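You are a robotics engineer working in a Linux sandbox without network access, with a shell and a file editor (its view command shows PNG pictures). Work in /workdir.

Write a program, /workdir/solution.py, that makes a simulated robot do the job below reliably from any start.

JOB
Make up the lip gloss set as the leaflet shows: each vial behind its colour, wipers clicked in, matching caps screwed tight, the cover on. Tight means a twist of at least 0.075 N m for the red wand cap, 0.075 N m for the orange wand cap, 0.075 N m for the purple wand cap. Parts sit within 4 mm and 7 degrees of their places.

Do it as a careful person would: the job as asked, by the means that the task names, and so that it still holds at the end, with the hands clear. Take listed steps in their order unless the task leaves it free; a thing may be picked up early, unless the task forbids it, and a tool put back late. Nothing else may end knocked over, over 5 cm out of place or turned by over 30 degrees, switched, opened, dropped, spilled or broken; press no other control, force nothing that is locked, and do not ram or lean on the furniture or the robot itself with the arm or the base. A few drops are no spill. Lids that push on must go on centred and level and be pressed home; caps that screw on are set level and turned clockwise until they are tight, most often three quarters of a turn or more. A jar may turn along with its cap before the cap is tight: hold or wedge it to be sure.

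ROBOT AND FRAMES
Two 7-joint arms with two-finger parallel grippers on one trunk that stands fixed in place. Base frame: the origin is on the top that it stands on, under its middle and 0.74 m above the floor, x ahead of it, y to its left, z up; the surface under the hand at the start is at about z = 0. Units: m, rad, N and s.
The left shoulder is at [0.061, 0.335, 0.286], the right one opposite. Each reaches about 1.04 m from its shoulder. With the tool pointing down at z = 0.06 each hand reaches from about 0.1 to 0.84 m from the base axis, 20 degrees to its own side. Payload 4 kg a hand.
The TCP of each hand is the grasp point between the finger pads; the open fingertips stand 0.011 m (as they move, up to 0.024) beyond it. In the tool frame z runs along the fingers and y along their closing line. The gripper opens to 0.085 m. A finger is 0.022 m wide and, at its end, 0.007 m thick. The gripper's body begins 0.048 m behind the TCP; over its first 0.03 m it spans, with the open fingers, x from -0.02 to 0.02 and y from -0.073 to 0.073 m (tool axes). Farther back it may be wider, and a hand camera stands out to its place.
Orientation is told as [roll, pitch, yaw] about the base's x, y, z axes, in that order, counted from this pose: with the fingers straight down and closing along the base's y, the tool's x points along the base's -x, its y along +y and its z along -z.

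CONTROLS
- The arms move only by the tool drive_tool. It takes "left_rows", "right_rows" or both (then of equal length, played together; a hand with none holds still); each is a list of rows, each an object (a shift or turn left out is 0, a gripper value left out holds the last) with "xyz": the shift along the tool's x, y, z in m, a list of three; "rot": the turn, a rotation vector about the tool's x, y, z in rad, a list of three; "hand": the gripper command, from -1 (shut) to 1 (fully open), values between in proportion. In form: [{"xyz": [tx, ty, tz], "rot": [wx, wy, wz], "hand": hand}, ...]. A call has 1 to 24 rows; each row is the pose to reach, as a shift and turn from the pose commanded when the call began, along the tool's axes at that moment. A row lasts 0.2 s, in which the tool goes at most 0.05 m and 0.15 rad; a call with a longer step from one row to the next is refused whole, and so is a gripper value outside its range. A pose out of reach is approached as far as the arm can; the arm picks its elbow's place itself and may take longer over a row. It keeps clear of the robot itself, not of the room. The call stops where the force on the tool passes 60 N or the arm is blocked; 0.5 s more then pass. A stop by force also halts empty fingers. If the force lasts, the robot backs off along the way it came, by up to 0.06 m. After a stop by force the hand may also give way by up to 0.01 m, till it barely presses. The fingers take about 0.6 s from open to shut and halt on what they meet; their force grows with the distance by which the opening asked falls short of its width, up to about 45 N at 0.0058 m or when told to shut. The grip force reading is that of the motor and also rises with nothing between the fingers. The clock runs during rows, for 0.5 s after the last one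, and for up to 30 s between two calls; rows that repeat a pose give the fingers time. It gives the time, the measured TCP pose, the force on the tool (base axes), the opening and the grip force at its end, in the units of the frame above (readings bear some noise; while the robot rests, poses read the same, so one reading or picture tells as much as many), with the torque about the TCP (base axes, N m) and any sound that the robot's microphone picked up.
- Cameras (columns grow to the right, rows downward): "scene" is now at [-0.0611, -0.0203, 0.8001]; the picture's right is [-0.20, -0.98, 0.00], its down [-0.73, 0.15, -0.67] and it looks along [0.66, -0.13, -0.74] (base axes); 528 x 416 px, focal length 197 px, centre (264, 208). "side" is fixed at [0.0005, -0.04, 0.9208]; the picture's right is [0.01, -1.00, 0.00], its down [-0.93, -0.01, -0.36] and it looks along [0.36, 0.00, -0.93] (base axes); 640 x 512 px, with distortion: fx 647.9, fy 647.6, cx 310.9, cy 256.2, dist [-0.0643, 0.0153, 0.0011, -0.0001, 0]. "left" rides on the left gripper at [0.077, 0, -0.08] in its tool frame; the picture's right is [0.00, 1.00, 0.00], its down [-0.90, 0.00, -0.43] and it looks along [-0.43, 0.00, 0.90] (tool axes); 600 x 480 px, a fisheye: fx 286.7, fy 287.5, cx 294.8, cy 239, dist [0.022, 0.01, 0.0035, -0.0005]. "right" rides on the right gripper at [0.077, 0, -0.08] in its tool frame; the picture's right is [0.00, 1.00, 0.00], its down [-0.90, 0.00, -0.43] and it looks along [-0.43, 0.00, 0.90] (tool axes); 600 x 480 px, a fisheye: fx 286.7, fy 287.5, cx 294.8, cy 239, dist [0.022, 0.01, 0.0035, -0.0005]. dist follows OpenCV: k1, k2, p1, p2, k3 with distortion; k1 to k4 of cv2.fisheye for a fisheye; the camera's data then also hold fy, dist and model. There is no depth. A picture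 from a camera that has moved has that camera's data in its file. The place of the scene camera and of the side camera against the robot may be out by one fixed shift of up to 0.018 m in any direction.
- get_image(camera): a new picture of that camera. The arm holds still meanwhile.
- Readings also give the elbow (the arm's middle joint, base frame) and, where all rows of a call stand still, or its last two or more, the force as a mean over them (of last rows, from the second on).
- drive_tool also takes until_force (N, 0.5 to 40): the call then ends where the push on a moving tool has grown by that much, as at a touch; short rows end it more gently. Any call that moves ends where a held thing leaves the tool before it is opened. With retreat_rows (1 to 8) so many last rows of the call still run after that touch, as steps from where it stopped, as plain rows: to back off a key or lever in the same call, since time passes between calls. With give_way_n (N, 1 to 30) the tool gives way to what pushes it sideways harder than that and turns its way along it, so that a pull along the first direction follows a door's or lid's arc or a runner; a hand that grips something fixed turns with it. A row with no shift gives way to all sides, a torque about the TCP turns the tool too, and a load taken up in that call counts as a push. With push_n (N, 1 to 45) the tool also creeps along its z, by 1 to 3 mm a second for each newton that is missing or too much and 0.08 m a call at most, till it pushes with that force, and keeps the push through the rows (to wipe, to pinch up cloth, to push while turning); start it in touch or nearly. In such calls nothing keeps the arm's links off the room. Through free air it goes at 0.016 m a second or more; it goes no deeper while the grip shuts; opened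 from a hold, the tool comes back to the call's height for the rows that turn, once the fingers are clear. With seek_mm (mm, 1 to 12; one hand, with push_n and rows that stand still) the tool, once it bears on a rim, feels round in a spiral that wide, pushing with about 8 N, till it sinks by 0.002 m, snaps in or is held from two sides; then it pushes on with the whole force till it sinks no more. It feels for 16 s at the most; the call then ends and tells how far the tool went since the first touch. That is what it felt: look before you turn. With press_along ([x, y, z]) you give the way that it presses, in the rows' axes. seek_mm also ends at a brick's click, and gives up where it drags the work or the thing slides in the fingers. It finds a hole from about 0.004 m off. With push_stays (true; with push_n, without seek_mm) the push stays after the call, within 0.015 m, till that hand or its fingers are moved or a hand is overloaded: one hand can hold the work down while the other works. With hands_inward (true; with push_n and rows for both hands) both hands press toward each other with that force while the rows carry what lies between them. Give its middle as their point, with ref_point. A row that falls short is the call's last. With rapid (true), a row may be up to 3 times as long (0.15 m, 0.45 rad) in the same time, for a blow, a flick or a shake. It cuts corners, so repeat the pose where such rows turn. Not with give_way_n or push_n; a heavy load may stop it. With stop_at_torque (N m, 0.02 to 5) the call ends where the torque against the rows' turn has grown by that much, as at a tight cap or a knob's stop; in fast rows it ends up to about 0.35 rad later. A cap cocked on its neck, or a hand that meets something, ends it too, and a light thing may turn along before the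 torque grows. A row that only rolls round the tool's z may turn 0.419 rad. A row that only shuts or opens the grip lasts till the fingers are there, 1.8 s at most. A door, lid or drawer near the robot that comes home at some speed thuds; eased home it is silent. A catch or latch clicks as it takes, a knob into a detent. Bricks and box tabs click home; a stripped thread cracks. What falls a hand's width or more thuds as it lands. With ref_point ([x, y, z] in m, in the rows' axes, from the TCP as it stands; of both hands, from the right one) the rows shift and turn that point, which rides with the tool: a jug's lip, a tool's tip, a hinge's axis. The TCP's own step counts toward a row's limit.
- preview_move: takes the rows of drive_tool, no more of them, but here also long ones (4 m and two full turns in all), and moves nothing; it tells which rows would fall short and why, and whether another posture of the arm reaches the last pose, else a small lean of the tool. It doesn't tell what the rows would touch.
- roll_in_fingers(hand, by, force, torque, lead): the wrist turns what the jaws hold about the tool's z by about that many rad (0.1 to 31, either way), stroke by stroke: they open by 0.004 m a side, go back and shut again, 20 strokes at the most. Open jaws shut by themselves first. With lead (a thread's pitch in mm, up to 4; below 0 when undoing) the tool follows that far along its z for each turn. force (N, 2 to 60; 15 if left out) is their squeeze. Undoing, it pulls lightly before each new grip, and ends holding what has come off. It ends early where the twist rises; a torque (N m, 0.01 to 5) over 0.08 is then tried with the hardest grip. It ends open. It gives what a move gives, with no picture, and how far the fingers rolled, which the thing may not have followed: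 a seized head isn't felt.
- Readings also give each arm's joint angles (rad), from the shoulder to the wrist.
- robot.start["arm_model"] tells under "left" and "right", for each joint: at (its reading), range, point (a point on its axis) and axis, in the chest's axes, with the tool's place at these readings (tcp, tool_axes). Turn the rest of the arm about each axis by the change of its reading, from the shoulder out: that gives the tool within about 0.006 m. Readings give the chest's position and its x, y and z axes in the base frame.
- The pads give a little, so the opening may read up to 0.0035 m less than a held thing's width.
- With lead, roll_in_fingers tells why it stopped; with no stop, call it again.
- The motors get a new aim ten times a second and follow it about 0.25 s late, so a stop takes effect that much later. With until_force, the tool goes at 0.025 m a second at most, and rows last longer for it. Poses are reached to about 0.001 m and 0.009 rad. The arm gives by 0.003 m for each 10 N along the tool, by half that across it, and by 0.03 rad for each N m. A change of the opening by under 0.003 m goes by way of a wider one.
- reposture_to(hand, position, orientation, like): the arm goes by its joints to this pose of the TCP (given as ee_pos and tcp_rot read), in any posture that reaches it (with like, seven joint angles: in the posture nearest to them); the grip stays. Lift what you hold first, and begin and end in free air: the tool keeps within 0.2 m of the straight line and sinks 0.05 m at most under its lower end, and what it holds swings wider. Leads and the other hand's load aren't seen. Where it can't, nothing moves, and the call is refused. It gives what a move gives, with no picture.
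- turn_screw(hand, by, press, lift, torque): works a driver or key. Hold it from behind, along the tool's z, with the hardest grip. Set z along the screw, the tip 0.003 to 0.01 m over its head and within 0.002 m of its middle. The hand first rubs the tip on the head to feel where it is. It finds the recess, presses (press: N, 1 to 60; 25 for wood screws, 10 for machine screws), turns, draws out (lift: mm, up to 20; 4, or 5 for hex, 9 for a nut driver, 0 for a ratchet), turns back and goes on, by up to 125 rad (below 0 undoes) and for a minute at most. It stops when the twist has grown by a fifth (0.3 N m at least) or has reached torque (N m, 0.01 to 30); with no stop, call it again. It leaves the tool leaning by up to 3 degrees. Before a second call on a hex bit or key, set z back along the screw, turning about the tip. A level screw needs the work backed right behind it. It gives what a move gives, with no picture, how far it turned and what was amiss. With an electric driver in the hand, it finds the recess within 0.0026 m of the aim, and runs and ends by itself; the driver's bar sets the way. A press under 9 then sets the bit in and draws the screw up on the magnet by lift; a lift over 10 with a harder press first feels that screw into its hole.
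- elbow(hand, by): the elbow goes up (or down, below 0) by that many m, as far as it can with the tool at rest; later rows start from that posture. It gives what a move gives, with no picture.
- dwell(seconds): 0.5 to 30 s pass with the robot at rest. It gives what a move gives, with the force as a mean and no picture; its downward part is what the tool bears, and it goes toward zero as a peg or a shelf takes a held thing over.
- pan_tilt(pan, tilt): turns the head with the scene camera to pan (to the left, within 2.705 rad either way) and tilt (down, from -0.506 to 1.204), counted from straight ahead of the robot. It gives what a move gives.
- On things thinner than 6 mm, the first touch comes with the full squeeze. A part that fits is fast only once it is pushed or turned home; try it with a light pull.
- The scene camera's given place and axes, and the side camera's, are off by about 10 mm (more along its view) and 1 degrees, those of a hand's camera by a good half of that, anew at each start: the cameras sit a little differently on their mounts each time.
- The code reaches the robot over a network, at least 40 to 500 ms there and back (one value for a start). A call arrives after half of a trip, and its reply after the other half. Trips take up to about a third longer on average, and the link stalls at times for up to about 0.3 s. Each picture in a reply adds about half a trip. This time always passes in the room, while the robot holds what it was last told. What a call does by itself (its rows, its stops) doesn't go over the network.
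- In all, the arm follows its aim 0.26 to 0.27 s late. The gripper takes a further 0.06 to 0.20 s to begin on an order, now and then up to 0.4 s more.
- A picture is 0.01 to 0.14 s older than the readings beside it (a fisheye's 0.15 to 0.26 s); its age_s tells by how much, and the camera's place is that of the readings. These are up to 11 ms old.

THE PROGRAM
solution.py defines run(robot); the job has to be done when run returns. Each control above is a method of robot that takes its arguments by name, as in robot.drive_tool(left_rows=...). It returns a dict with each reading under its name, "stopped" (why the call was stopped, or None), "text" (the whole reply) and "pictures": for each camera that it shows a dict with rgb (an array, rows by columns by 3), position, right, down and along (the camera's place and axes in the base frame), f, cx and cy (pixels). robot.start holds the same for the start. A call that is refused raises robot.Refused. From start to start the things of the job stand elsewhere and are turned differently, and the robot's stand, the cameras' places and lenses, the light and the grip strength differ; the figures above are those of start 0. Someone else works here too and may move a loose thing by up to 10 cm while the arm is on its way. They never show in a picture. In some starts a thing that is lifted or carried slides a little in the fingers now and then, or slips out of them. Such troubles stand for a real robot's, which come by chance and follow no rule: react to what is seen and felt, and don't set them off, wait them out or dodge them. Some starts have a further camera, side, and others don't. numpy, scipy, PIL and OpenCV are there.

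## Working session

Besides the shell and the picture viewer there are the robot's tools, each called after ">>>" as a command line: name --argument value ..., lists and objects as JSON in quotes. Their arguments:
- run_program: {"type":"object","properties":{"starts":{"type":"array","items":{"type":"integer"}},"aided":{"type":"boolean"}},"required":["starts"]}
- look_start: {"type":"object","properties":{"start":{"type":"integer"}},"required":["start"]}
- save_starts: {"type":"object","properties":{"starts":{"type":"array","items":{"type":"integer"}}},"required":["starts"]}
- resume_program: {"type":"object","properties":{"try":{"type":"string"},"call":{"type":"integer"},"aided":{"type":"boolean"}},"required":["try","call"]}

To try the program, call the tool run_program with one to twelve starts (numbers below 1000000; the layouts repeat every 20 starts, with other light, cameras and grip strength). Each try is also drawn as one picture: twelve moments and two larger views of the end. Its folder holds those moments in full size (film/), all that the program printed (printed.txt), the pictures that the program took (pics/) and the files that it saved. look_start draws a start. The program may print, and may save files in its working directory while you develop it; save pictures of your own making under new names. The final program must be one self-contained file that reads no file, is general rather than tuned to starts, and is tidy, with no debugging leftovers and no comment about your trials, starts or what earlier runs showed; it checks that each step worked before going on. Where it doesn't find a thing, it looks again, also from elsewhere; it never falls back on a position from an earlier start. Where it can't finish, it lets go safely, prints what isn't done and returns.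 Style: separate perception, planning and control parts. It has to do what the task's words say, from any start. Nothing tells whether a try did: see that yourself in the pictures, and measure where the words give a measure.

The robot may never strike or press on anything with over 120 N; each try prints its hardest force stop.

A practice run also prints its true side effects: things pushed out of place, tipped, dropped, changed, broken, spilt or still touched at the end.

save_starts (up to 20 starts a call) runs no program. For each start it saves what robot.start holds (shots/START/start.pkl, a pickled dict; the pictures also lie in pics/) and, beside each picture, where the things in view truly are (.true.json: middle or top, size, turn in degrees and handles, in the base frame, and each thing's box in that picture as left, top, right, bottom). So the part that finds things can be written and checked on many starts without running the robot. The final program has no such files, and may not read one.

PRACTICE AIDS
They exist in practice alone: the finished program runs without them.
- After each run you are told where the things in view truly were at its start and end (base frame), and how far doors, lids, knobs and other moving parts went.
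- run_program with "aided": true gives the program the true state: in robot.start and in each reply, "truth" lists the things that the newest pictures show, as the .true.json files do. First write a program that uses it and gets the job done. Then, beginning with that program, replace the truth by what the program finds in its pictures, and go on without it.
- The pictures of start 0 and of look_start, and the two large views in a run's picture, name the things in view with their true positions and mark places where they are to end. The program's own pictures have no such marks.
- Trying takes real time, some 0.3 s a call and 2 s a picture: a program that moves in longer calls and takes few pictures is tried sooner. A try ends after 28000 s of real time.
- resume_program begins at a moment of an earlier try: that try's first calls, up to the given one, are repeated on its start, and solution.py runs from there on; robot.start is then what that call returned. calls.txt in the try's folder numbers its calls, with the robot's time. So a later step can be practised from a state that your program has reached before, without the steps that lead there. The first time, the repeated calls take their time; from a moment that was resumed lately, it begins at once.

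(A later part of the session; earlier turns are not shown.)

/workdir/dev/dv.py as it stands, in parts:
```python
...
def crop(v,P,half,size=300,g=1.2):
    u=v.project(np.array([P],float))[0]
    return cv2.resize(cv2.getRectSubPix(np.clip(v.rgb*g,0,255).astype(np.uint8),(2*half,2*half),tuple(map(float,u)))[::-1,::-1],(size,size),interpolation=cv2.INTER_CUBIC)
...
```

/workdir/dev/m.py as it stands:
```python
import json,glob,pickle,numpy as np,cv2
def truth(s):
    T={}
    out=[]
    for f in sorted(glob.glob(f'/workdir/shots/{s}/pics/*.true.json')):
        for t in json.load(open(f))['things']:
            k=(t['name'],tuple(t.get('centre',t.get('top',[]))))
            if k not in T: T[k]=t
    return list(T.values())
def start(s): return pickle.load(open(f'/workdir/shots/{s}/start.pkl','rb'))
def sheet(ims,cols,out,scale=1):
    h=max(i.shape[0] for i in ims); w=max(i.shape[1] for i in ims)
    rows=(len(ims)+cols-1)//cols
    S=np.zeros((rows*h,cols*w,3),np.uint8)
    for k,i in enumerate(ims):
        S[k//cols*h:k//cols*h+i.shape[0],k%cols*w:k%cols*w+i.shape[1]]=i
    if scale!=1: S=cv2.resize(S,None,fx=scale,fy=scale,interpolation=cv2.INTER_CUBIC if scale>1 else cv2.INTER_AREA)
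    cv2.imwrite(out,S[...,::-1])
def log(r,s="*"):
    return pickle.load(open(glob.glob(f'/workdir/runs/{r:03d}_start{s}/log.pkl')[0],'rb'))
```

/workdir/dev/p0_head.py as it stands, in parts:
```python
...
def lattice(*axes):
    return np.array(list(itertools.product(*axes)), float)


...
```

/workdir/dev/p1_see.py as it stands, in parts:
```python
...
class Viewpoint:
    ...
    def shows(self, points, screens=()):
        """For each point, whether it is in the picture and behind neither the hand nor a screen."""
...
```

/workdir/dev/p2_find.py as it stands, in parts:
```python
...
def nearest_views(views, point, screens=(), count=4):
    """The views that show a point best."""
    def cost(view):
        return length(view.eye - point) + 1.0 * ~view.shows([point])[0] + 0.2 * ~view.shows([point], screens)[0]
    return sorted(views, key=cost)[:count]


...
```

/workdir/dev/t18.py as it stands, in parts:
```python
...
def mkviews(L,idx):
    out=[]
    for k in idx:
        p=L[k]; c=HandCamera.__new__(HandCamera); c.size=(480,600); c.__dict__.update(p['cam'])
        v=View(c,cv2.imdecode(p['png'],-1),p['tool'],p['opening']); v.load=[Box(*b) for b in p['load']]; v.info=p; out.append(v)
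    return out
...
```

View /workdir/view/a.png

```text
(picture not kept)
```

```bash
cd /workdir/dev && cat p2_find.py
```

```text
# ======================================================================================
# Perception: the things and how to find them
# ======================================================================================

@dataclass
class Model:
    """One sort of thing, which mostly stands at one of its levels.  Things with patches (each a paint and
    points that show it) are found by their blobs, at any of their tilts; the others by the marks on their top."""
    kind: str
    standing: Shape
    boxes: list
    symmetry: int
    allowed: np.ndarray
    bare: Shape = None
    patches: tuple = ()
    tilts: tuple = ()
    levels: tuple = (0.0,)
    headings: tuple = tuple(np.radians(np.arange(0, 180, 4)))
    least_support: float = 0.5

    @property
    def sure_support(self):
        return 0.5 + self.least_support / 2

    @property
    def landmarks(self):
        """Points around its top and at its middle that a good view of the thing shows."""
        box = self.boxes[0]
        return np.r_[rectangle(*box.high), [self.standing.middle]]

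    @property
    def axis(self):
        """The ends of its pieces along its axis."""
        return lattice([0], [0], [z for box in self.boxes for z in (box.low[2], box.high[2])])

    @property
    def lying(self):
        """Its pose when it lies on its side with its middle over the origin."""
        return (shift(z=self.boxes[0].high[0]) @ turn(y=np.radians(self.tilts[0]))
                @ shift(z=-self.standing.middle[2]))

    def shape(self, pose):
        """Upright, a thing's lower parts are hidden or in shadow; otherwise it shows in full."""
        return self.bare if self.bare and tilt(pose) > 0.3 else self.standing

    def settled(self, pose):
        """The pose, laid flat on the table or a board if it is nearly so.  Shadow makes a lying thing look higher."""
        for level in (0, BOARD_TOP) if self.tilts and tilt(pose) > 1 else ():
            flat = shift(*apply(pose, self.standing.middle)[:2], level) @ turn(z=fall_line(pose)) @ self.lying
            above = apply(pose, self.axis)[:, 2] - apply(flat, self.axis)[:, 2]
            if -0.002 < above.min() and above.max() < 0.0055:
                return flat
        return pose

    def can_rest(self, pose, supports):
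        """Whether a pose is above the table and, for a fallen thing, on it or on one of some boxes."""
        if any(box.moved(pose).corners()[:, 2].min() < -0.015 for box in self.boxes):
            return False
        beneath = apply(pose, self.axis) - (self.boxes[0].high[1] + 0.007) * UP
        return (tilt(pose) < 0.3 or beneath[:, 2].min() < BOARD_TOP
                or any(box.distance(beneath).min() < 0.002 for box in supports))


def vial_model(colour):
    boxes = [block(VIAL_HALF, VIAL_HALF, 0, VIAL_SHOULDER), block(NECK_RADIUS, NECK_RADIUS, 0, VIAL_HEIGHT)]
    middle = (0, 0, VIAL_SHOULDER / 2)
    bodies = ((bevelled(boxes[0], 0.0011), colour), (cylinder(NECK_RADIUS, VIAL_SHOULDER, VIAL_HEIGHT), "any"))
    bore = loop(circle(NECK_BORE, VIAL_HEIGHT, 20)[::-1], "light")
    patches = ((colour, lattice((-0.008, 0.008), (-0.008, 0.008), (0.004, 0.02, 0.04, 0.054))),
               ("white", circle(0.007, VIAL_HEIGHT - 0.002, 8)))
    return Model("vial", Shape(middle, (bore,), bodies), boxes, 4, freedom(height=0.01, tip=0.02),
                 Shape(middle, (), bodies), patches, (90, 60, 30), (BOARD_TOP,))


def wiper_model():
    bore = loop(circle(WIPER_BORE, WIPER_HEIGHT, 20)[::-1], "light")
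    middle = (0, 0, WIPER_FLANGE)
    ring = Shape(middle, (loop(circle(WIPER_RADIUS, WIPER_HEIGHT), "light"), bore))
    body = np.r_[circle(WIPER_FOOT, 0), cylinder(WIPER_BODY, WIPER_TAPER, WIPER_FLANGE)]
    bare = Shape(middle, (bore,), ((cylinder(WIPER_RADIUS, WIPER_FLANGE, WIPER_HEIGHT), "any"), (body, "any")))
    return Model("wiper", ring, [block(WIPER_RADIUS, WIPER_RADIUS, 0, WIPER_HEIGHT)], 12,
                 freedom(height=0.01, tip=0.03, spin=1e-5), bare, (("white", circle(WIPER_BODY, 0.014, 8)),),
                 (79, 40, 180), (BOARD_TOP, SOCKET_FLOOR + WIPER_SEAT), least_support=0.6)


def cap_model(colour):
    middle = (0, 0, CAP_HEIGHT / 2)
    bodies = ((cylinder(CAP_RADIUS, CAP_BAND, CAP_HEIGHT), colour), (cylinder(CAP_RADIUS, 0, CAP_BAND), "any"),
              (cylinder(WAND_RADIUS, -WAND_LENGTH, 0)[::2], "any"))
    boxes = [block(CAP_RADIUS, CAP_RADIUS, 0, CAP_HEIGHT), block(WAND_RADIUS, WAND_RADIUS, -WAND_LENGTH, 0)]
    patches = ((colour, cylinder(0.008, 0.007, 0.028)[::4]), ("white", lattice([0], [0], np.arange(-0.046, 0, 0.006))))
    return Model("cap", Shape(middle, (), bodies[:2]), boxes, 12, freedom(height=0.01, tip=0.01, spin=1e-5),
                 Shape(middle, (), bodies), patches, (90, 78, 55, 30, 105, 130), (RACK_TOP, SOCKET_FLOOR + CAP_RESTING))


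def cover_model():
    top = rectangle(*COVER_HALF, COVER_HEIGHT)
    badge = loop(circle(BADGE_RADIUS, COVER_HEIGHT, 90), "any")
    shape = Shape((0, 0, COVER_HEIGHT), (loop(top, "any"), badge), ((np.r_[rectangle(*COVER_HALF, 0), top], "any"),))
    return Model("cover", shape, [block(*COVER_HALF, 0, COVER_HEIGHT)], 2, freedom(height=0.01, tip=0.02), shape,
                 levels=(0.001, BOARD_TOP + 0.001))


def stand_model():
    sockets = [loop(rectangle(SOCKET_HALF, SOCKET_HALF, STAND_TOP, x)[::-1], "light") for x in SOCKETS]
    plinth = loop(rectangle(*PLINTH_HALF, PLINTH_TOP), "any")
    shape = Shape((0, 0, STAND_TOP), (loop(rectangle(*STAND_HALF, STAND_TOP), "grey"), *sockets, plinth))
    boxes = [block(*STAND_HALF, 0, STAND_TOP), block(*PLINTH_HALF, 0, PLINTH_TOP)]
    return Model("stand", shape, boxes, 2, freedom(), shape, least_support=0.55)


def board_model(felt_half, *fittings):
    shape = Shape((0, 0, BOARD_TOP), (loop(rectangle(*felt_half, BOARD_TOP), "grey"),))
    boxes = [block(*np.add(felt_half, BOARD_RIM), 0, BOARD_TOP), *fittings]
    return Model("board", shape, boxes, 2, freedom(), least_support=0.35)


def leaflet_model():
    """The leaflet's frame lies in the middle of its foot, with x pointing away from its reader."""
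    lean = turn(y=LEAFLET_LEAN)
    edge = apply(lean, [(0, y * LEAFLET_HALF, z * LEAFLET_HEIGHT / 3) for y, z in ((1, 1), (1, 0), (-1, 0), (-1, 1))])
    boxes = [Box(lean, (0, -LEAFLET_HALF, 0), (0.02, LEAFLET_HALF, LEAFLET_HEIGHT)),
             Box(np.eye(4), (0.07, -LEAFLET_HALF, 0), (LEAFLET_DEPTH, LEAFLET_HALF, 0.11))]
    return Model("leaflet", Shape((0, 0, 0), (Stroke(edge[:-1], edge[1:], "grey"),)), boxes, 1, freedom(),
                 headings=tuple(np.radians(np.arange(-15, 16))), least_support=0.2)


def refine(model, guess, views, screens=(), reach=8.0):
    """Fit a thing at rest, from a guess at its pose.  Unless the views speak against it, one that is nearly
    upright is set upright, and back on its usual level if it seems to have sunk in."""
    allowed = model.allowed if tilt(guess) < 0.3 else freedom(height=0.01, tip=0.2)
    fit = fit_shape(model.shape(guess), guess, views, allowed, screens, reach)
    if model.shape(fit.pose) is not model.shape(guess):
        fit = fit_shape(model.shape(fit.pose), fit.pose, views, allowed, screens, 3)
    if tilt(fit.pose) > 0.1 or model.allowed[2] < 0.001:
        return fit
    middle = model.standing.middle
    pose = shift(*apply(fit.pose, middle) - middle) @ turn(z=heading(fit.pose))
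    allowed = model.allowed * (1, 1, 1, 1e-4, 1e-4, 1)
    if 0 < model.levels[0] - pose[2, 3] < 0.005:
        pose[2, 3], allowed[2] = model.levels[0], 1e-5
    upright = fit_shape(model.standing, pose, views, allowed, screens, 5)
    return upright if tilt(fit.pose) < 1.5 * model.allowed[3] or upright.support > fit.support - 0.05 else fit


def refine_held(model, guess, view, screens, overlap):
    """Fit a thing between the fingers, where it may have swivelled, or slid down by as much as they overlap it.
    A changed pose has to fit clearly better.  Glossy faces mirror the table there, so any tint counts as colour."""
    def merit(fit):
        change = inverse(guess) @ fit.pose
        doubt = 2 * ramp(abs(change[2, 3]), 0, 0.007) + 1.6 * ramp(tilt(change) + 20 * length(change[:2, 3]), 0.01, 0.02)
        return fit.support - doubt / np.sqrt(np.clip(len(fit.hits[0]), 16, 120))

    def best_fit(guesses, allowed, reach):
        return max((fit_shape(shape, pose, [view], np.array(allowed), screens, reach, axes) for pose in guesses), key=merit)

    shape = replace(model.bare, bodies=[(body, "tint" if cue in COLOURS else cue) for body, cue in model.bare.bodies])
    axes = turn(z=np.arctan2(-view.tool[0, 1], view.tool[1, 1]))[:3, :3]
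    slid = best_fit([raised(guess, -slide) for slide in np.arange(-0.004, overlap, 0.004)],
                    (0.0001, 0.0001, 0.005, 0.002, 0.002, 0.002), 8)
    swivels = [view.tool @ turn(y=angle) @ inverse(view.tool) for angle in (0, -0.08, 0.08)]
    swivelled = best_fit([swivel @ pose for swivel in swivels for pose in (guess, slid.pose)],
                         (0.002, 0.0001, 0.005, 0.002, 0.1, 0.002), 12)
    return max(slid, swivelled, key=merit) if swivelled.support > 0.6 else slid


def paint_share(views, paint, points, screens=()):
    """How much of those points (along the last axis) that the views show has the paint."""
    seen = np.array([view.shows(points, screens) for view in views])
    shares = np.array([sample(view.haze[paint], view.project(points)) for view in views]) / 255
    return (shares * seen).sum((0, -1)) / np.maximum(seen.sum((0, -1)), 1)


def believable(model, fit, screens, expected):
    """Whether a fit has the right paint and can rest there.  Unless it is where expected, two views must bear it out."""
    views = [edges.view for edges in fit.edges]
    unmoved = expected is not None and length(apply(fit.pose, model.axis) - apply(expected, model.axis)).max() < 0.003
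    painted = all(paint_share(views, paint, apply(fit.pose, points)) > 0.3 for paint, points in model.patches[:1])
    borne_out = fit.support >= model.least_support and fit.witnesses >= (1 if unmoved else 2)
    return painted and borne_out and model.can_rest(fit.pose, screens)


def blob_rays(view, paint):
    """Rays to the middles of those blobs of a paint that have the size of a part."""
    _, _, stats, middles = cv2.connectedComponentsWithStats(np.uint8(view.haze[paint] > 100))
    widths, areas = stats[:, 2:4].max(1), stats[:, 4]
    return view.rays(middles[(areas > 25) & (widths < (50 if paint == "white" else 200))])


def blob_places(views, paint, screens):
    """Points over the table where the rays to blobs meet, those that most views agree on first."""
    points = np.zeros((0, 3))
    for (a, first), (b, second) in itertools.combinations([(view, blob_rays(view, paint)) for view in views], 2):
        first, second = np.broadcast_arrays(first[:, None], second)
        normal, apart = np.cross(first, second), b.eye - a.eye
        s, t = ((np.cross(apart, rays) * normal).sum(-1) / (length(normal) ** 2 + 1e-9) for rays in (second, first))
        on_first, on_second = a.eye + s[..., None] * first, b.eye + t[..., None] * second
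        meet = (length(normal) > 0.12) & (length(on_first - on_second) < 0.009)
        meet &= (np.minimum(s, t) > 0.06) & (np.maximum(s, t) < 0.45)
        points = np.r_[points, (on_first + on_second)[meet] / 2]
    points = points[(points[:, 2] > -0.012) & (points[:, 2] < 0.13)]
    for box in screens:
        points = points[box.distance(points) > 0]
    places = []
    while len(points):
        near = length(points[:, None] - points) < 0.009
        members = near[near.sum(1).argmax()]
        places.append(np.median(points[members], 0))
        points = points[~members]
    return places


def upright_guesses(model, place):
    """Poses of an upright thing with its middle at a place, or over the level nearest to that."""
    foot = place[2] - model.standing.middle[2]
    level = min(model.levels, key=lambda level: abs(level - foot))
    return [shift(*place[:2], z) @ spin for z in ((level, foot) if abs(level - foot) > 0.004 else (level,))
            for spin in spins(16)[:4 if model.symmetry == 4 else 1]]


def fallen_guesses(model, place, views, screens):
    """Poses of a fallen thing with its middle at a place; of a thing with two paints, those that suit them best."""
    poses = [shift(*place) @ spin @ turn(y=np.radians(degrees)) @ shift(*np.negative(model.standing.middle))
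             for degrees in model.tilts for spin in spins(1 if degrees == 180 else 8 if len(model.patches) == 1 else 48)]
    poses = [pose for pose in poses if model.can_rest(pose, screens)]
    if not poses or len(model.patches) == 1:
        return poses
    close = nearest_views(views, place, screens)
    main, other = (paint_share(close, paint, np.array([apply(pose, points) for pose in poses]), screens)
                   for paint, points in model.patches)
    return [poses[k] for k in np.argsort(-main - other / 2)[:4] if main[k] > 0.3]


MAP_CELL = 0.002
MAP_GRID = np.stack(np.meshgrid(np.arange(-0.05, 0.72, MAP_CELL), np.arange(-0.62, 0.74, MAP_CELL), [0.0],
                                indexing="ij"), -1)[:, :, 0]
DIRECTIONS = np.arange(16) * np.pi / 8


def edge_maps(views, cue, height):
    """For each direction, a map of how well the views agree on such an edge at a given height."""
    totals = np.zeros((len(DIRECTIONS), *MAP_GRID.shape[:2]), np.float32)
    counts = np.zeros(MAP_GRID.shape[:2], np.float32)
    for view in views:
        middle = (view.eye[:2] - MAP_GRID[0, 0, :2]) / MAP_CELL
        radius = 1.2 * (view.eye[2] - height) / MAP_CELL
        window = tuple(slice(max(0, int(m - radius)), int(m + radius)) for m in middle)
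        points = MAP_GRID[window] + (0, 0, height)
        seen = view.shows(points)
        smooth = cv2.GaussianBlur(view.rgb @ np.float32(CUES.get(cue, CUES["grey"])), (0, 0), 1.0)
        fall = -np.stack(np.gradient(sample(smooth, view.project(points))), -1)
        strength, angle = ramp(length(fall), 2, 7) * seen, np.arctan2(fall[..., 1], fall[..., 0])
        for total, direction in zip(totals, DIRECTIONS):
            agreement = np.cos(angle - np.float32(direction))
            edges = strength * ramp(abs(agreement) if cue == "any" else agreement, 0.85, 0.95)
            total[window] += seen * cv2.dilate(np.float32(edges), np.ones((3, 3)))
        counts[window] += seen
    return (totals + 0.02) / (counts + 0.1)


def mark_guesses(model, views, near=None):
    """Likely poses of an upright thing: where the marks on its top best match the views' edges."""
    top, marks = model.standing.middle[2], model.standing.marks
    points, ways = map(np.concatenate, zip(*(m.spread(length(m.ends - m.starts) / 0.007) for m in marks)))
    distinct = [k for k in np.unique(np.round(points / 0.003), axis=0, return_index=True)[1] if points[k, 2] == top]
    points, ways = points[distinct], ways[distinct]
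    rows, columns = MAP_GRID.shape[:2]
    border = int(length(points[:, :2]).max() / MAP_CELL) + 2
    best, poses = np.zeros((rows, columns), np.float32), np.zeros((rows, columns, 2))
    for level in model.levels:
        maps = np.pad(edge_maps(views, marks[0].cue, level + top), ((0,), (border,), (border,)))
        for angle in model.headings:
            cells = np.round(apply(turn(z=angle), points)[:, :2] / MAP_CELL).astype(int) + border
            normals = np.round((np.arctan2(-ways[:, 0], ways[:, 1]) + angle) / DIRECTIONS[1]).astype(int)
            score = np.zeros_like(best)
            for (row, column), normal in zip(cells, normals % len(DIRECTIONS)):
                score += maps[normal, row:row + rows, column:column + columns]
            score = cv2.blur(score, (3, 3))
            poses[score > best] = level, angle
            best = np.maximum(best, score)
    if near is not None:
        best *= length(MAP_GRID[..., :2] - near[:2]) < 0.13
    guesses = []
    for spacing in (0.008, 0.008, 0.2, 0.0):
        cell = np.unravel_index(best.argmax(), best.shape)
        guesses.append(shift(*MAP_GRID[cell][:2], poses[cell][0]) @ turn(z=poses[cell][1]))
        best *= length(MAP_GRID - MAP_GRID[cell]) > spacing
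    return guesses


def nearest_views(views, point, screens=(), count=4):
    """The views that show a point best."""
    def cost(view):
        return length(view.eye - point) + 1.0 * ~view.shows([point])[0] + 0.2 * ~view.shows([point], screens)[0]
    return sorted(views, key=cost)[:count]


def search(model, views, screens, barred, expected=None, near=None):
    """The best fit of a thing outside the barred boxes, or None.
    The expected pose gets the benefit of the doubt, then upright ones."""
    def batches():
        if expected is not None:
            yield [expected], 0.15
        if model.patches:
            places = blob_places(views, model.patches[0][0], screens)[:6]
            yield from ((upright_guesses(model, place), 0.05) for place in places)
            yield from ((fallen_guesses(model, place, views, screens), 0.0) for place in places)
        else:
            yield mark_guesses(model, views, near), 0.0

    best, merit = None, 0.0
    for guesses, bonus in batches():
        for guess in guesses:
            fit = refine(model, guess, nearest_views(views, apply(guess, model.standing.middle), screens), screens)
            free = all(box.distance(apply(fit.pose, model.standing.middle)) > 0 for box in barred)
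            if free and believable(model, fit, screens, expected) and fit.support + bonus > merit:
                best, merit = fit, fit.support + bonus
        if best and best.support > model.sure_support:
            break
    return best


def sight_stand(model, view, near=None):
    """Fit the stand in one view of a camera whose mount is still in doubt."""
    allowed = freedom(height=0.01, tip=0.02)
    return max((fit_shape(model.standing, guess, [view], allowed) for guess in mark_guesses(model, [view], near)),
               key=lambda fit: fit.support)


def sight_leaflet(model, views):
    """The leaflet's pose.  Unlike other long edges, its foot has paper behind it and wood beside that."""
    def paper(pose, across):
        points = apply(pose @ turn(y=LEAFLET_LEAN), lattice([0], LEAFLET_HALF * np.array(across), (0.02, 0.05, 0.08)))
        colours = np.concatenate([sample(view.rgb, view.project(points))[view.shows(points)] for view in views])
        return (np.sum(colours @ CUES["grey"] > 25) + 1) / (len(colours) + 2)

    guesses = mark_guesses(model, views)
    contrasts = np.array([paper(pose, np.linspace(-0.9, 0.9, 10)) - paper(pose, (-1.2, -1.1, 1.1, 1.2))
                          for pose in guesses])
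    return guesses[np.argmax(contrasts > contrasts.max() - 0.1)]


def read_labels(stand, views, screens=()):
    """How clearly labels show on a stand's front face, and their colours from left to right.
    They are compared with the white between them, which lies in the same light."""
    places = sorted((*SOCKETS, SOCKETS[0] / 2, SOCKETS[2] / 2))
    points = apply(stand, [lattice(x + np.linspace(-0.005, 0.005, 5), [-STAND_HALF[1]], [LABEL_LEVEL])
                           for x in places])
    facing = [view for view in views
              if unit(apply(inverse(stand), view.eye))[1] < -0.22 and view.shows(points, screens).all()]
    if not facing:
        return 0.0, None
    logs = np.log(np.median([sample(view.rgb, view.project(points)).mean(1) for view in facing], 0) + 3)
    labels = logs[::2] - logs[1::2].mean(0)
    red, blue = (labels[:, [0, 2]] - labels[:, [1]]).T
    by_hue = sorted(COLOURS, key=HUES.get)
    return np.median(red + 0.48 * blue), [by_hue[rank] for rank in np.arctan2(blue, red).argsort().argsort()]
```

```bash
cd /workdir/dev && cat p1_see.py
```

```text
# ======================================================================================
# Perception: cameras and pictures
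# ======================================================================================

TABLE_COLOUR = np.array([139.0, 120.0, 92.5])
HUES = {"red": (-17, 20), "orange": (-53, -24), "purple": (32, 80)}
CUES = {"light": (0.1, 0.5, 0.4),     # brightness, with white well above wood and copper
        "grey": (-1.33, 0.0, 2.0),    # zero on wood in any light, above it on paper and felt
        "tint": (1.18, -2.0, 0.82)}   # zero on wood and on greys, above it on the gloss colours


class HandCamera:
    """A fisheye on a gripper.  Its mount and its colour balance are learnt during the run."""

    def __init__(self, picture):
        self.focal = np.array([picture["f"], picture["fy"]])
        self.centre = np.array([picture["cx"], picture["cy"]])
        self.size = picture["rgb"].shape[:2]
        self.warp = np.r_[np.asarray(picture["dist"])[::-1], 1.0]
        self.mount = shift(*CAMERA_PLACE) @ turn(y=-CAMERA_PITCH) @ turn(z=np.pi / 2)
        self.gain = None

    def balance(self, rgb):
        """Set the gains from the table's wood, which fills most of a picture from above."""
        pixels = cv2.blur(rgb[:len(rgb) * 5 // 8], (5, 5)).reshape(-1, 3) + 1.0
        red, blue = np.log(pixels[:, [0, 2]] / pixels[:, [1]]).T
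        lit = pixels[:, 1] > 30
        warmth = red - blue
        wood = lit & (abs(warmth - np.percentile(warmth[lit], 65)) < 0.15)
        level = np.median(pixels[wood, 1]) * np.exp([np.median(red[wood]), 0, np.median(blue[wood])])
        self.gain = (TABLE_COLOUR / level).astype(np.float32)

    def pixels(self, points):
        radius = length(points[..., :2]) + 1e-12
        angle = np.arctan2(radius, points[..., 2])
        scale = angle * np.polyval(self.warp, angle ** 2) / radius
        return self.centre + self.focal * points[..., :2] * scale[..., None]

    def rays(self, pixels):
        flat = (np.asarray(pixels, float) - self.centre) / self.focal
        angle = radius = length(flat)
        for _ in range(6):
            angle = radius / np.polyval(self.warp, angle ** 2)
        return np.concatenate([unit(flat) * np.sin(angle)[..., None], np.cos(angle)[..., None]], -1)


def sample(image, pixels):
    """Bilinear samples of an image at an array of pixel places."""
    grid = np.asarray(pixels, np.float32)
    rows = grid.reshape(len(grid), -1, 2)
    values = cv2.remap(image, rows, None, cv2.INTER_LINEAR, borderMode=cv2.BORDER_REPLICATE)
    return values.reshape(grid.shape[:-1] + image.shape[2:])


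class Viewpoint:
    """A hand camera at a tool pose, with the hand and its load in front of it."""

    def __init__(self, camera, tool, opening, load=()):
        self.camera, self.tool, self.opening = camera, tool, opening
        self.hand = [box.grown(0.0005).moved(tool) for box in finger_boxes(opening)]
        self.load = [box.moved(tool) for box in load]

    @property
    def pose(self):
        return self.tool @ self.camera.mount

    @property
    def eye(self):
        return self.pose[:3, 3]

    def project(self, points):
        return self.camera.pixels(apply(inverse(self.pose), points))

    def rays(self, pixels):
        return self.camera.rays(pixels) @ self.pose[:3, :3].T

    def shows(self, points, screens=()):
        """For each point, whether it is in the picture and behind neither the hand nor a screen."""
        pixels = self.project(points)
        rows, columns = self.camera.size
        seen = ((pixels > 4) & (pixels < (columns - 5, 0.88 * rows))).all(-1)
        seen &= length((pixels - self.camera.centre) / self.camera.focal) < 1.1
        for box in (*self.hand, *self.load, *screens):
            seen &= ~box.hides(self.eye, points)
        return seen


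class View(Viewpoint):
    """A picture with the viewpoint that it was taken from."""

    def __init__(self, camera, rgb, tool, opening, load=()):
        super().__init__(camera, tool, opening, load)
        if camera.gain is None:
            camera.balance(rgb)
        self.rgb = rgb.astype(np.float32) * camera.gain

    def unloaded(self):
        """The same view, in which the hand's load counts as hiding nothing."""
        view = copy.copy(self)
        view.load = []
        return view

    @cached_property
    def paint(self):
        """For white and for each gloss colour, how much each pixel looks like it (0 to 255)."""
        smooth = cv2.GaussianBlur(self.rgb, (0, 0), 0.7)
        logs = np.log(smooth + 3)
        red, blue = logs[..., 0] - logs[..., 1], logs[..., 2] - logs[..., 1]
        hue = np.degrees(np.arctan2(blue, red))
        vivid = ramp(red + 0.48 * blue, 0.08, 0.17) * ramp(logs.max(-1), np.log(28), np.log(40))
        paint = {colour: vivid * ramp(hue, low - 4, low) * ramp(hue, high + 4, high)
                 for colour, (low, high) in HUES.items()}
        around = cv2.medianBlur(np.uint8(np.minimum(smooth[..., 2], 255)), 51)
        pale = (1 - vivid) * ramp(red - blue, 0.25, 0.15)
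        paint["white"] = pale * ramp(smooth[..., 2] / (around + 10.0), 1.1, 1.3)
        return {name: np.uint8(255 * share) for name, share in paint.items()}

    @cached_property
    def haze(self):
        """The paints, blurred so that thin fringes fade and near misses still count."""
        return {name: cv2.GaussianBlur(share, (0, 0), 2.0) for name, share in self.paint.items()}


# ======================================================================================
# Perception: outlines and their fit to pictures
# ======================================================================================

@dataclass
class Stroke:
    """Directed edges in a thing's frame.  The cue names the image that is stronger on their
    left as seen; "any" stands for a change of colour of either sign."""
    starts: np.ndarray
    ends: np.ndarray
    cue: str

    def spread(self, counts):
        """So many points on each edge, with their directions."""
        counts = np.clip(counts, 1, 40).astype(int)
        edge = np.repeat(np.arange(len(counts)), counts)
        share = np.concatenate([np.arange(1, count + 1) / (count + 1) for count in counts])
        ways = (self.ends - self.starts)[edge]
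        return self.starts[edge] + share[:, None] * ways, ways

    def surrounds(self, eye, points):
        """For each point, whether the eye sees it inside this convex loop."""
        return ((points - eye) @ np.cross(self.ends - eye, self.starts - eye).T > 0).all(1)


def loop(corners, cue):
    return Stroke(corners, np.roll(corners, -1, 0), cue)


def silhouette(corners, eye, cue):
    """The outline of a convex body as seen from the eye."""
    along = unit(corners.mean(0) - eye)
    across = unit(np.cross(along, np.eye(3)[np.argmin(abs(along))]))
    rays = corners - eye
    flat = np.c_[rays @ across, rays @ np.cross(across, along)] / (rays @ along)[:, None]
    return loop(corners[cv2.convexHull(np.float32(1000 * flat), returnPoints=False).ravel()], cue)


@dataclass
class Shape:
    """What a thing looks like: strokes on its top, and the joint silhouette of convex bodies,
    each given as its corners and its cue.  Its riders are boxes that it carries and that hide parts of it."""
    middle: tuple
    marks: tuple = ()
    bodies: tuple = ()
    riders: tuple = ()

    def outline(self, eye, spacing=0.0105):
        """Points at an angular spacing, their directions and the cue, for each stroke in sight."""
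        rims = [silhouette(corners, eye, cue) for corners, cue in self.bodies]
        marks = self.marks if unit(eye - self.middle)[2] > 0.4 else ()
        for k, stroke in enumerate((*rims, *marks)):
            angles = length(unit(stroke.ends - eye) - unit(stroke.starts - eye))
            points, ways = stroke.spread(angles / spacing - 1)
            free = np.ones(len(points), bool)
            for rim in rims:
                if k < len(rims) and rim is not stroke:
                    free &= ~rim.surrounds(eye, points)
            yield points[free], ways[free], stroke.cue


@dataclass
class Edges:
    """Points of an outline (in the thing's frame) and the picture's edges matched to them."""
    view: View
    points: np.ndarray
    pixels: np.ndarray
    normals: np.ndarray
    found: np.ndarray

    def misses(self, pose):
        """How many pixels each point lies outside its edge."""
        return ((self.view.project(apply(pose, self.points)) - self.pixels) * self.normals).sum(1)

    def slopes(self, pose, pivot):
        """How the misses change as the points shift and turn along the axes of a pivot pose."""
        points = apply(pose, self.points)
        moved = self.view.project(points[:, None] + 1e-5 * pivot[:3, :3].T)
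        along = ((moved - self.view.project(points)[:, None]) * self.normals[:, None]).sum(-1) / 1e-5
        return np.c_[along, np.cross(apply(inverse(pivot), points), along)]


def nearest_edges(view, pixels, normals, cue, reach):
    """Along each normal, the offset of the likeliest edge within reach, and whether there is one."""
    per_pixel, margin = 4, 10
    offsets = np.arange(-int(reach * per_pixel) - margin, int(reach * per_pixel) + margin + 1) / per_pixel
    lines = pixels[:, None] + offsets[:, None] * normals[:, None]
    aside = np.c_[normals[:, 1], -normals[:, 0]][:, None]
    profiles = sum(sample(view.rgb, lines + k * aside) for k in (-1, 0, 1)) / 3
    fall = -gaussian_filter1d(profiles, 0.65 * per_pixel, axis=1, order=1) * per_pixel
    fall = length(fall) if cue == "any" else fall @ CUES.get(cue, CUES["tint"])
    peaks = (fall >= np.roll(fall, 1, 1)) & (fall > np.roll(fall, -1, 1)) & (abs(offsets) <= reach)
    peaks &= fall > {"light": 4.0, "any": 2.5}.get(cue, 2.0)
    if cue in COLOURS:
        paint = sample(view.paint[cue], lines) / 255
        tint = paint * (profiles @ CUES["tint"]) / (profiles.sum(-1) + 1)
        (paint_in, paint_out), (tint_in, tint_out) = ((np.roll(a, 6, 1), np.roll(a, -margin, 1)) for a in (paint, tint))
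        peaks &= (paint_in - paint_out > 0.3) | (paint_in > 0.9) & (tint_out < 0.6 * tint_in)
    merit = peaks * np.sqrt(abs(fall)) * np.exp(-0.5 * (offsets / reach) ** 2)
    rows, best = np.arange(len(pixels)), merit.argmax(1)
    before, at, after = (fall[rows, best + k] for k in (-1, 0, 1))
    between = np.clip(0.5 * (before - after) / np.minimum(before - 2 * at + after, -1e-6), -1, 1)
    return offsets[best] + between / per_pixel, merit[rows, best] > 0


def match_edges(view, shape, pose, reach, screens=()):
    columns = [[np.zeros((0, 3))], [np.zeros((0, 2))], [np.zeros((0, 2))], [np.zeros(0, bool)]]
    screens = [*screens, *(box.moved(pose) for box in shape.riders)]
    for points, ways, cue in shape.outline(apply(inverse(pose), view.eye)):
        seen = view.shows(apply(pose, points), screens)
        if seen.any():
            points, ways = points[seen], ways[seen]
            pixels = view.project(apply(pose, points))
            tangents = unit(view.project(apply(pose, points + 1e-3 * ways)) - pixels)
            normals = np.c_[-tangents[:, 1], tangents[:, 0]]
            offsets, found = nearest_edges(view, pixels, normals, cue, reach)
            for column, values in zip(columns, (points, pixels + offsets[:, None] * normals, normals, found)):
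                column.append(values)
    return Edges(view, *map(np.concatenate, columns))


@dataclass
class Fit:
    """A fitted pose with the edges that each view offered."""
    pose: np.ndarray
    edges: list

    @cached_property
    def hits(self):
        """For each view, which of its outline points lie on an edge."""
        limits = [max(1.2, 0.0005 * e.view.camera.focal[0] / length(e.view.eye - self.pose[:3, 3]))
                  for e in self.edges]
        return [e.found & (abs(e.misses(self.pose)) < limit) for e, limit in zip(self.edges, limits)]

    @property
    def support(self):
        """The share of the visible outline that lies on edges."""
        hits = np.concatenate(self.hits)
        return hits.sum() / max(len(hits), 16)

    @property
    def witnesses(self):
        """How many views bear the pose out."""
        return sum(hits.sum() >= max(8, 0.4 * len(hits)) for hits in self.hits)


def freedom(across=0.02, height=1e-5, tip=1e-5, spin=0.3):
    """How far a fit may shift and turn a thing, as standard deviations along level axes."""
    return np.array([across, across, height, tip, tip, spin])


def robust_step(slopes, misses, scale, gone, allowed):
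    """One Gauss-Newton step that discounts stray edges and holds to a prior."""
    weights = 1 / (1 + (misses / scale) ** 2)
    prior = 1 / allowed ** 2
    normal = slopes.T @ (weights[:, None] * slopes) + np.diag(prior)
    return -np.linalg.solve(normal, slopes.T @ (weights * misses) + prior * gone)


def fit_shape(shape, guess, views, allowed, screens=(), reach=8.0, axes=np.eye(3)):
    """Move a shape from a guess until its outline lies on the views' edges.
    It may shift and turn about its middle, along the given axes, as far as allowed."""
    pivot = frame(apply(guess, shape.middle), axes)
    held, gone = inverse(pivot) @ guess, np.zeros(6)
    reaches = [r for r in (24, 16, 12, 8, 8, 5, 3, 2, 2) if r <= reach]
    for span in reaches:
        edges = [match_edges(view, shape, pivot @ held, span, screens) for view in views]
        for _ in range(3):
            misses = np.concatenate([e.misses(pivot @ held)[e.found] for e in edges])
            slopes = np.concatenate([e.slopes(pivot @ held, pivot)[e.found] for e in edges])
            step = robust_step(slopes, misses, max(0.4, span / 4), gone, allowed)
            pivot, gone = nudged(pivot, step), gone + step
    return Fit(pivot @ held, edges)


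def calibrate_mount(camera, shape, fits):
    """Refine a camera's mount from fits of the resting stand in single views from several poses.
    Returns the stand's pose, or None, with the mount unchanged, if the views disagree."""
    stand, first_mount = on_table(fits[-1].pose), camera.mount
    flips = [turn(z=np.pi * (np.cos(heading(fit.pose) - heading(stand)) < 0)) for fit in fits]
    edges = [match_edges(fit.edges[0].view, shape, fit.pose @ flip, 2) for fit, flip in zip(fits, flips)]
    allowed, gone = np.r_[freedom(0.1, spin=1.0), [0.02] * 6], np.zeros(12)
    for scale in (30, 10, 3, 1, 0.7, 0.5, 0.5, 0.5):
        misses = np.concatenate([e.misses(stand)[e.found] for e in edges])
        slopes = np.concatenate([np.c_[e.slopes(stand, stand), -e.slopes(stand, e.view.pose)][e.found]
                                 for e in edges])
        step = robust_step(slopes, misses, scale, gone, allowed)
        stand, camera.mount, gone = nudged(stand, step[:6]), nudged(camera.mount, step[6:]), gone + step
        if scale <= 1:
            edges = [match_edges(e.view, shape, stand, 3) for e in edges]
    if min(hits.sum() / max(len(hits), 1) for hits in Fit(stand, edges).hits) < 0.5:
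        camera.mount = first_mount
        return None
    return stand
```

```bash
cd /workdir/dev && cat t18.py ed.py; cat > v5.py <<'E'
from dv import *
from t18 import mkviews
ims=[]
for r,s,c in ((17,7,None),(17,8,None),(19,24,[.185,-.079,.035]),(20,54,[.339,-.144,.026])):
    L=log(r,s)
    if c is None:
        t=[t for p in L[-30:] for t in p['truth'] if t['name']=='clear cover'][-1]; print(t); c=t['centre']
    first=max(i for i,p in enumerate(L) if 'take' in p['who'] or 'hover>look' in p['who'])+1
    print(r,s,first,len(L))
    V=mkviews(L,range(first,min(len(L),first+60)))
    V=nearest_views([v for v in V if v.shows(np.array(c)+lattice((-.05,.05),(-.05,.05),[0])).all()],np.array(c),count=3)
    for v in V: ims.append(crop(v,c,150,400,1.3))
sheet(ims,3,'/workdir/view/a.png')
E
OMP_NUM_THREADS=1 python3 v5.py
```

```text
# replay close fits of fallen things: t18.py run
from dv import *
import re
OFF={'vial':(0,0,.035),'cap':(0,0,-.0097),'wiper':(0,0,.0075),'cover':(0,0,.049),'stand':(0,0,.015)}
def mkviews(L,idx):
    out=[]
    for k in idx:
        p=L[k]; c=HandCamera.__new__(HandCamera); c.size=(480,600); c.__dict__.update(p['cam'])
        v=View(c,cv2.imdecode(p['png'],-1),p['tool'],p['opening']); v.load=[Box(*b) for b in p['load']]; v.info=p; out.append(v)
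    return out
def mkscene(p):
    sc=Scene(); allt=[sc.leaflet,sc.stand,*sc.parts,sc.vial_board,sc.wand_board]; sc.leaflet.pose=None
    for n,P in p['scene']:
        t=next(t for t in allt if t.name==n and t.pose is None); t.pose=P
    return sc
if __name__=='__main__':
  for d in sorted(glob.glob('/workdir/runs/%s_start*/'%sys.argv[1])):
    L=pickle.load(open(d+'log.pkl','rb')); seen=set()
    for line in open(d+'trace.txt'):
        m=re.match(r'  LOC (.*?) \[([\d, ]+)\] True sup (\S+) \S+ \[(.*?)\] \[(.*?)\] ERR (\[.*?\]) yaw \S+ tilt (\d+)',line)
        if not m or int(m[7])<30: continue
        idx=eval(m[2]+','); P=frame(np.array(m[4].split(),float)/1e3,Rotation.from_euler('xyz',np.array(m[5].split(),float),degrees=True).as_matrix())
        key=(m[1],*np.round(P[:2,3]*50))
        if len(idx)!=3 or key in seen: continue
        seen.add(key); V=mkviews(L,idx); sc=mkscene(L[idx[-1]])
        c=[t for t in sc.parts if t.name==m[1] and t.pose is not None]
        if not c: continue
        th=min(c,key=lambda t:length(t.pose[:3,3]-P[:3,3]))
        if length(th.pose[:3,3]-P[:3,3])>.03: continue
        ok=sc.locate(th,V); ce=apply(th.pose,OFF[th.model.kind])
        t=min([t for t in L[idx[-1]]['truth'] if th.model.kind in t['name'] and 'board' not in t['name']],key=lambda t:length(ce-t['centre']))
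        print(d[-8:],m[1],idx[0],'old',m[6],'%.0f'%np.degrees(tilt(P)),'new',ok,np.round((ce-t['centre'])*1e3,1),'%.0f'%np.degrees(tilt(th.pose)),'true',t['tilt'],t['foot_top_z'])
def sub(f,a,b):
    s=open(f).read(); assert s.count(a)==1,(f,s.count(a),a[:60]); open(f,'w').write(s.replace(a,b))
def span(f,a,z,b):
    s=open(f).read(); assert s.count(a)==1,(f,s.count(a),a); i=s.index(a); j=s.index(z,i+1) if z else len(s); open(f,'w').write(s[:i]+b+s[j:])
{'name': 'clear cover', 'centre': [0.438, -0.141, 0.03], 'size': [0.13, 0.042, 0.098], 'yaw': -79.0, 'tilt': 96, 'foot_top_z': [0.0, 0.061]}
17 7 135 169
{'name': 'clear cover', 'centre': [0.207, -0.025, 0.021], 'size': [0.13, 0.042, 0.098], 'yaw': 160.0, 'tilt': 90, 'foot_top_z': [0.0, 0.042]}
17 8 158 195
19 24 126 441
20 54 94 446
```

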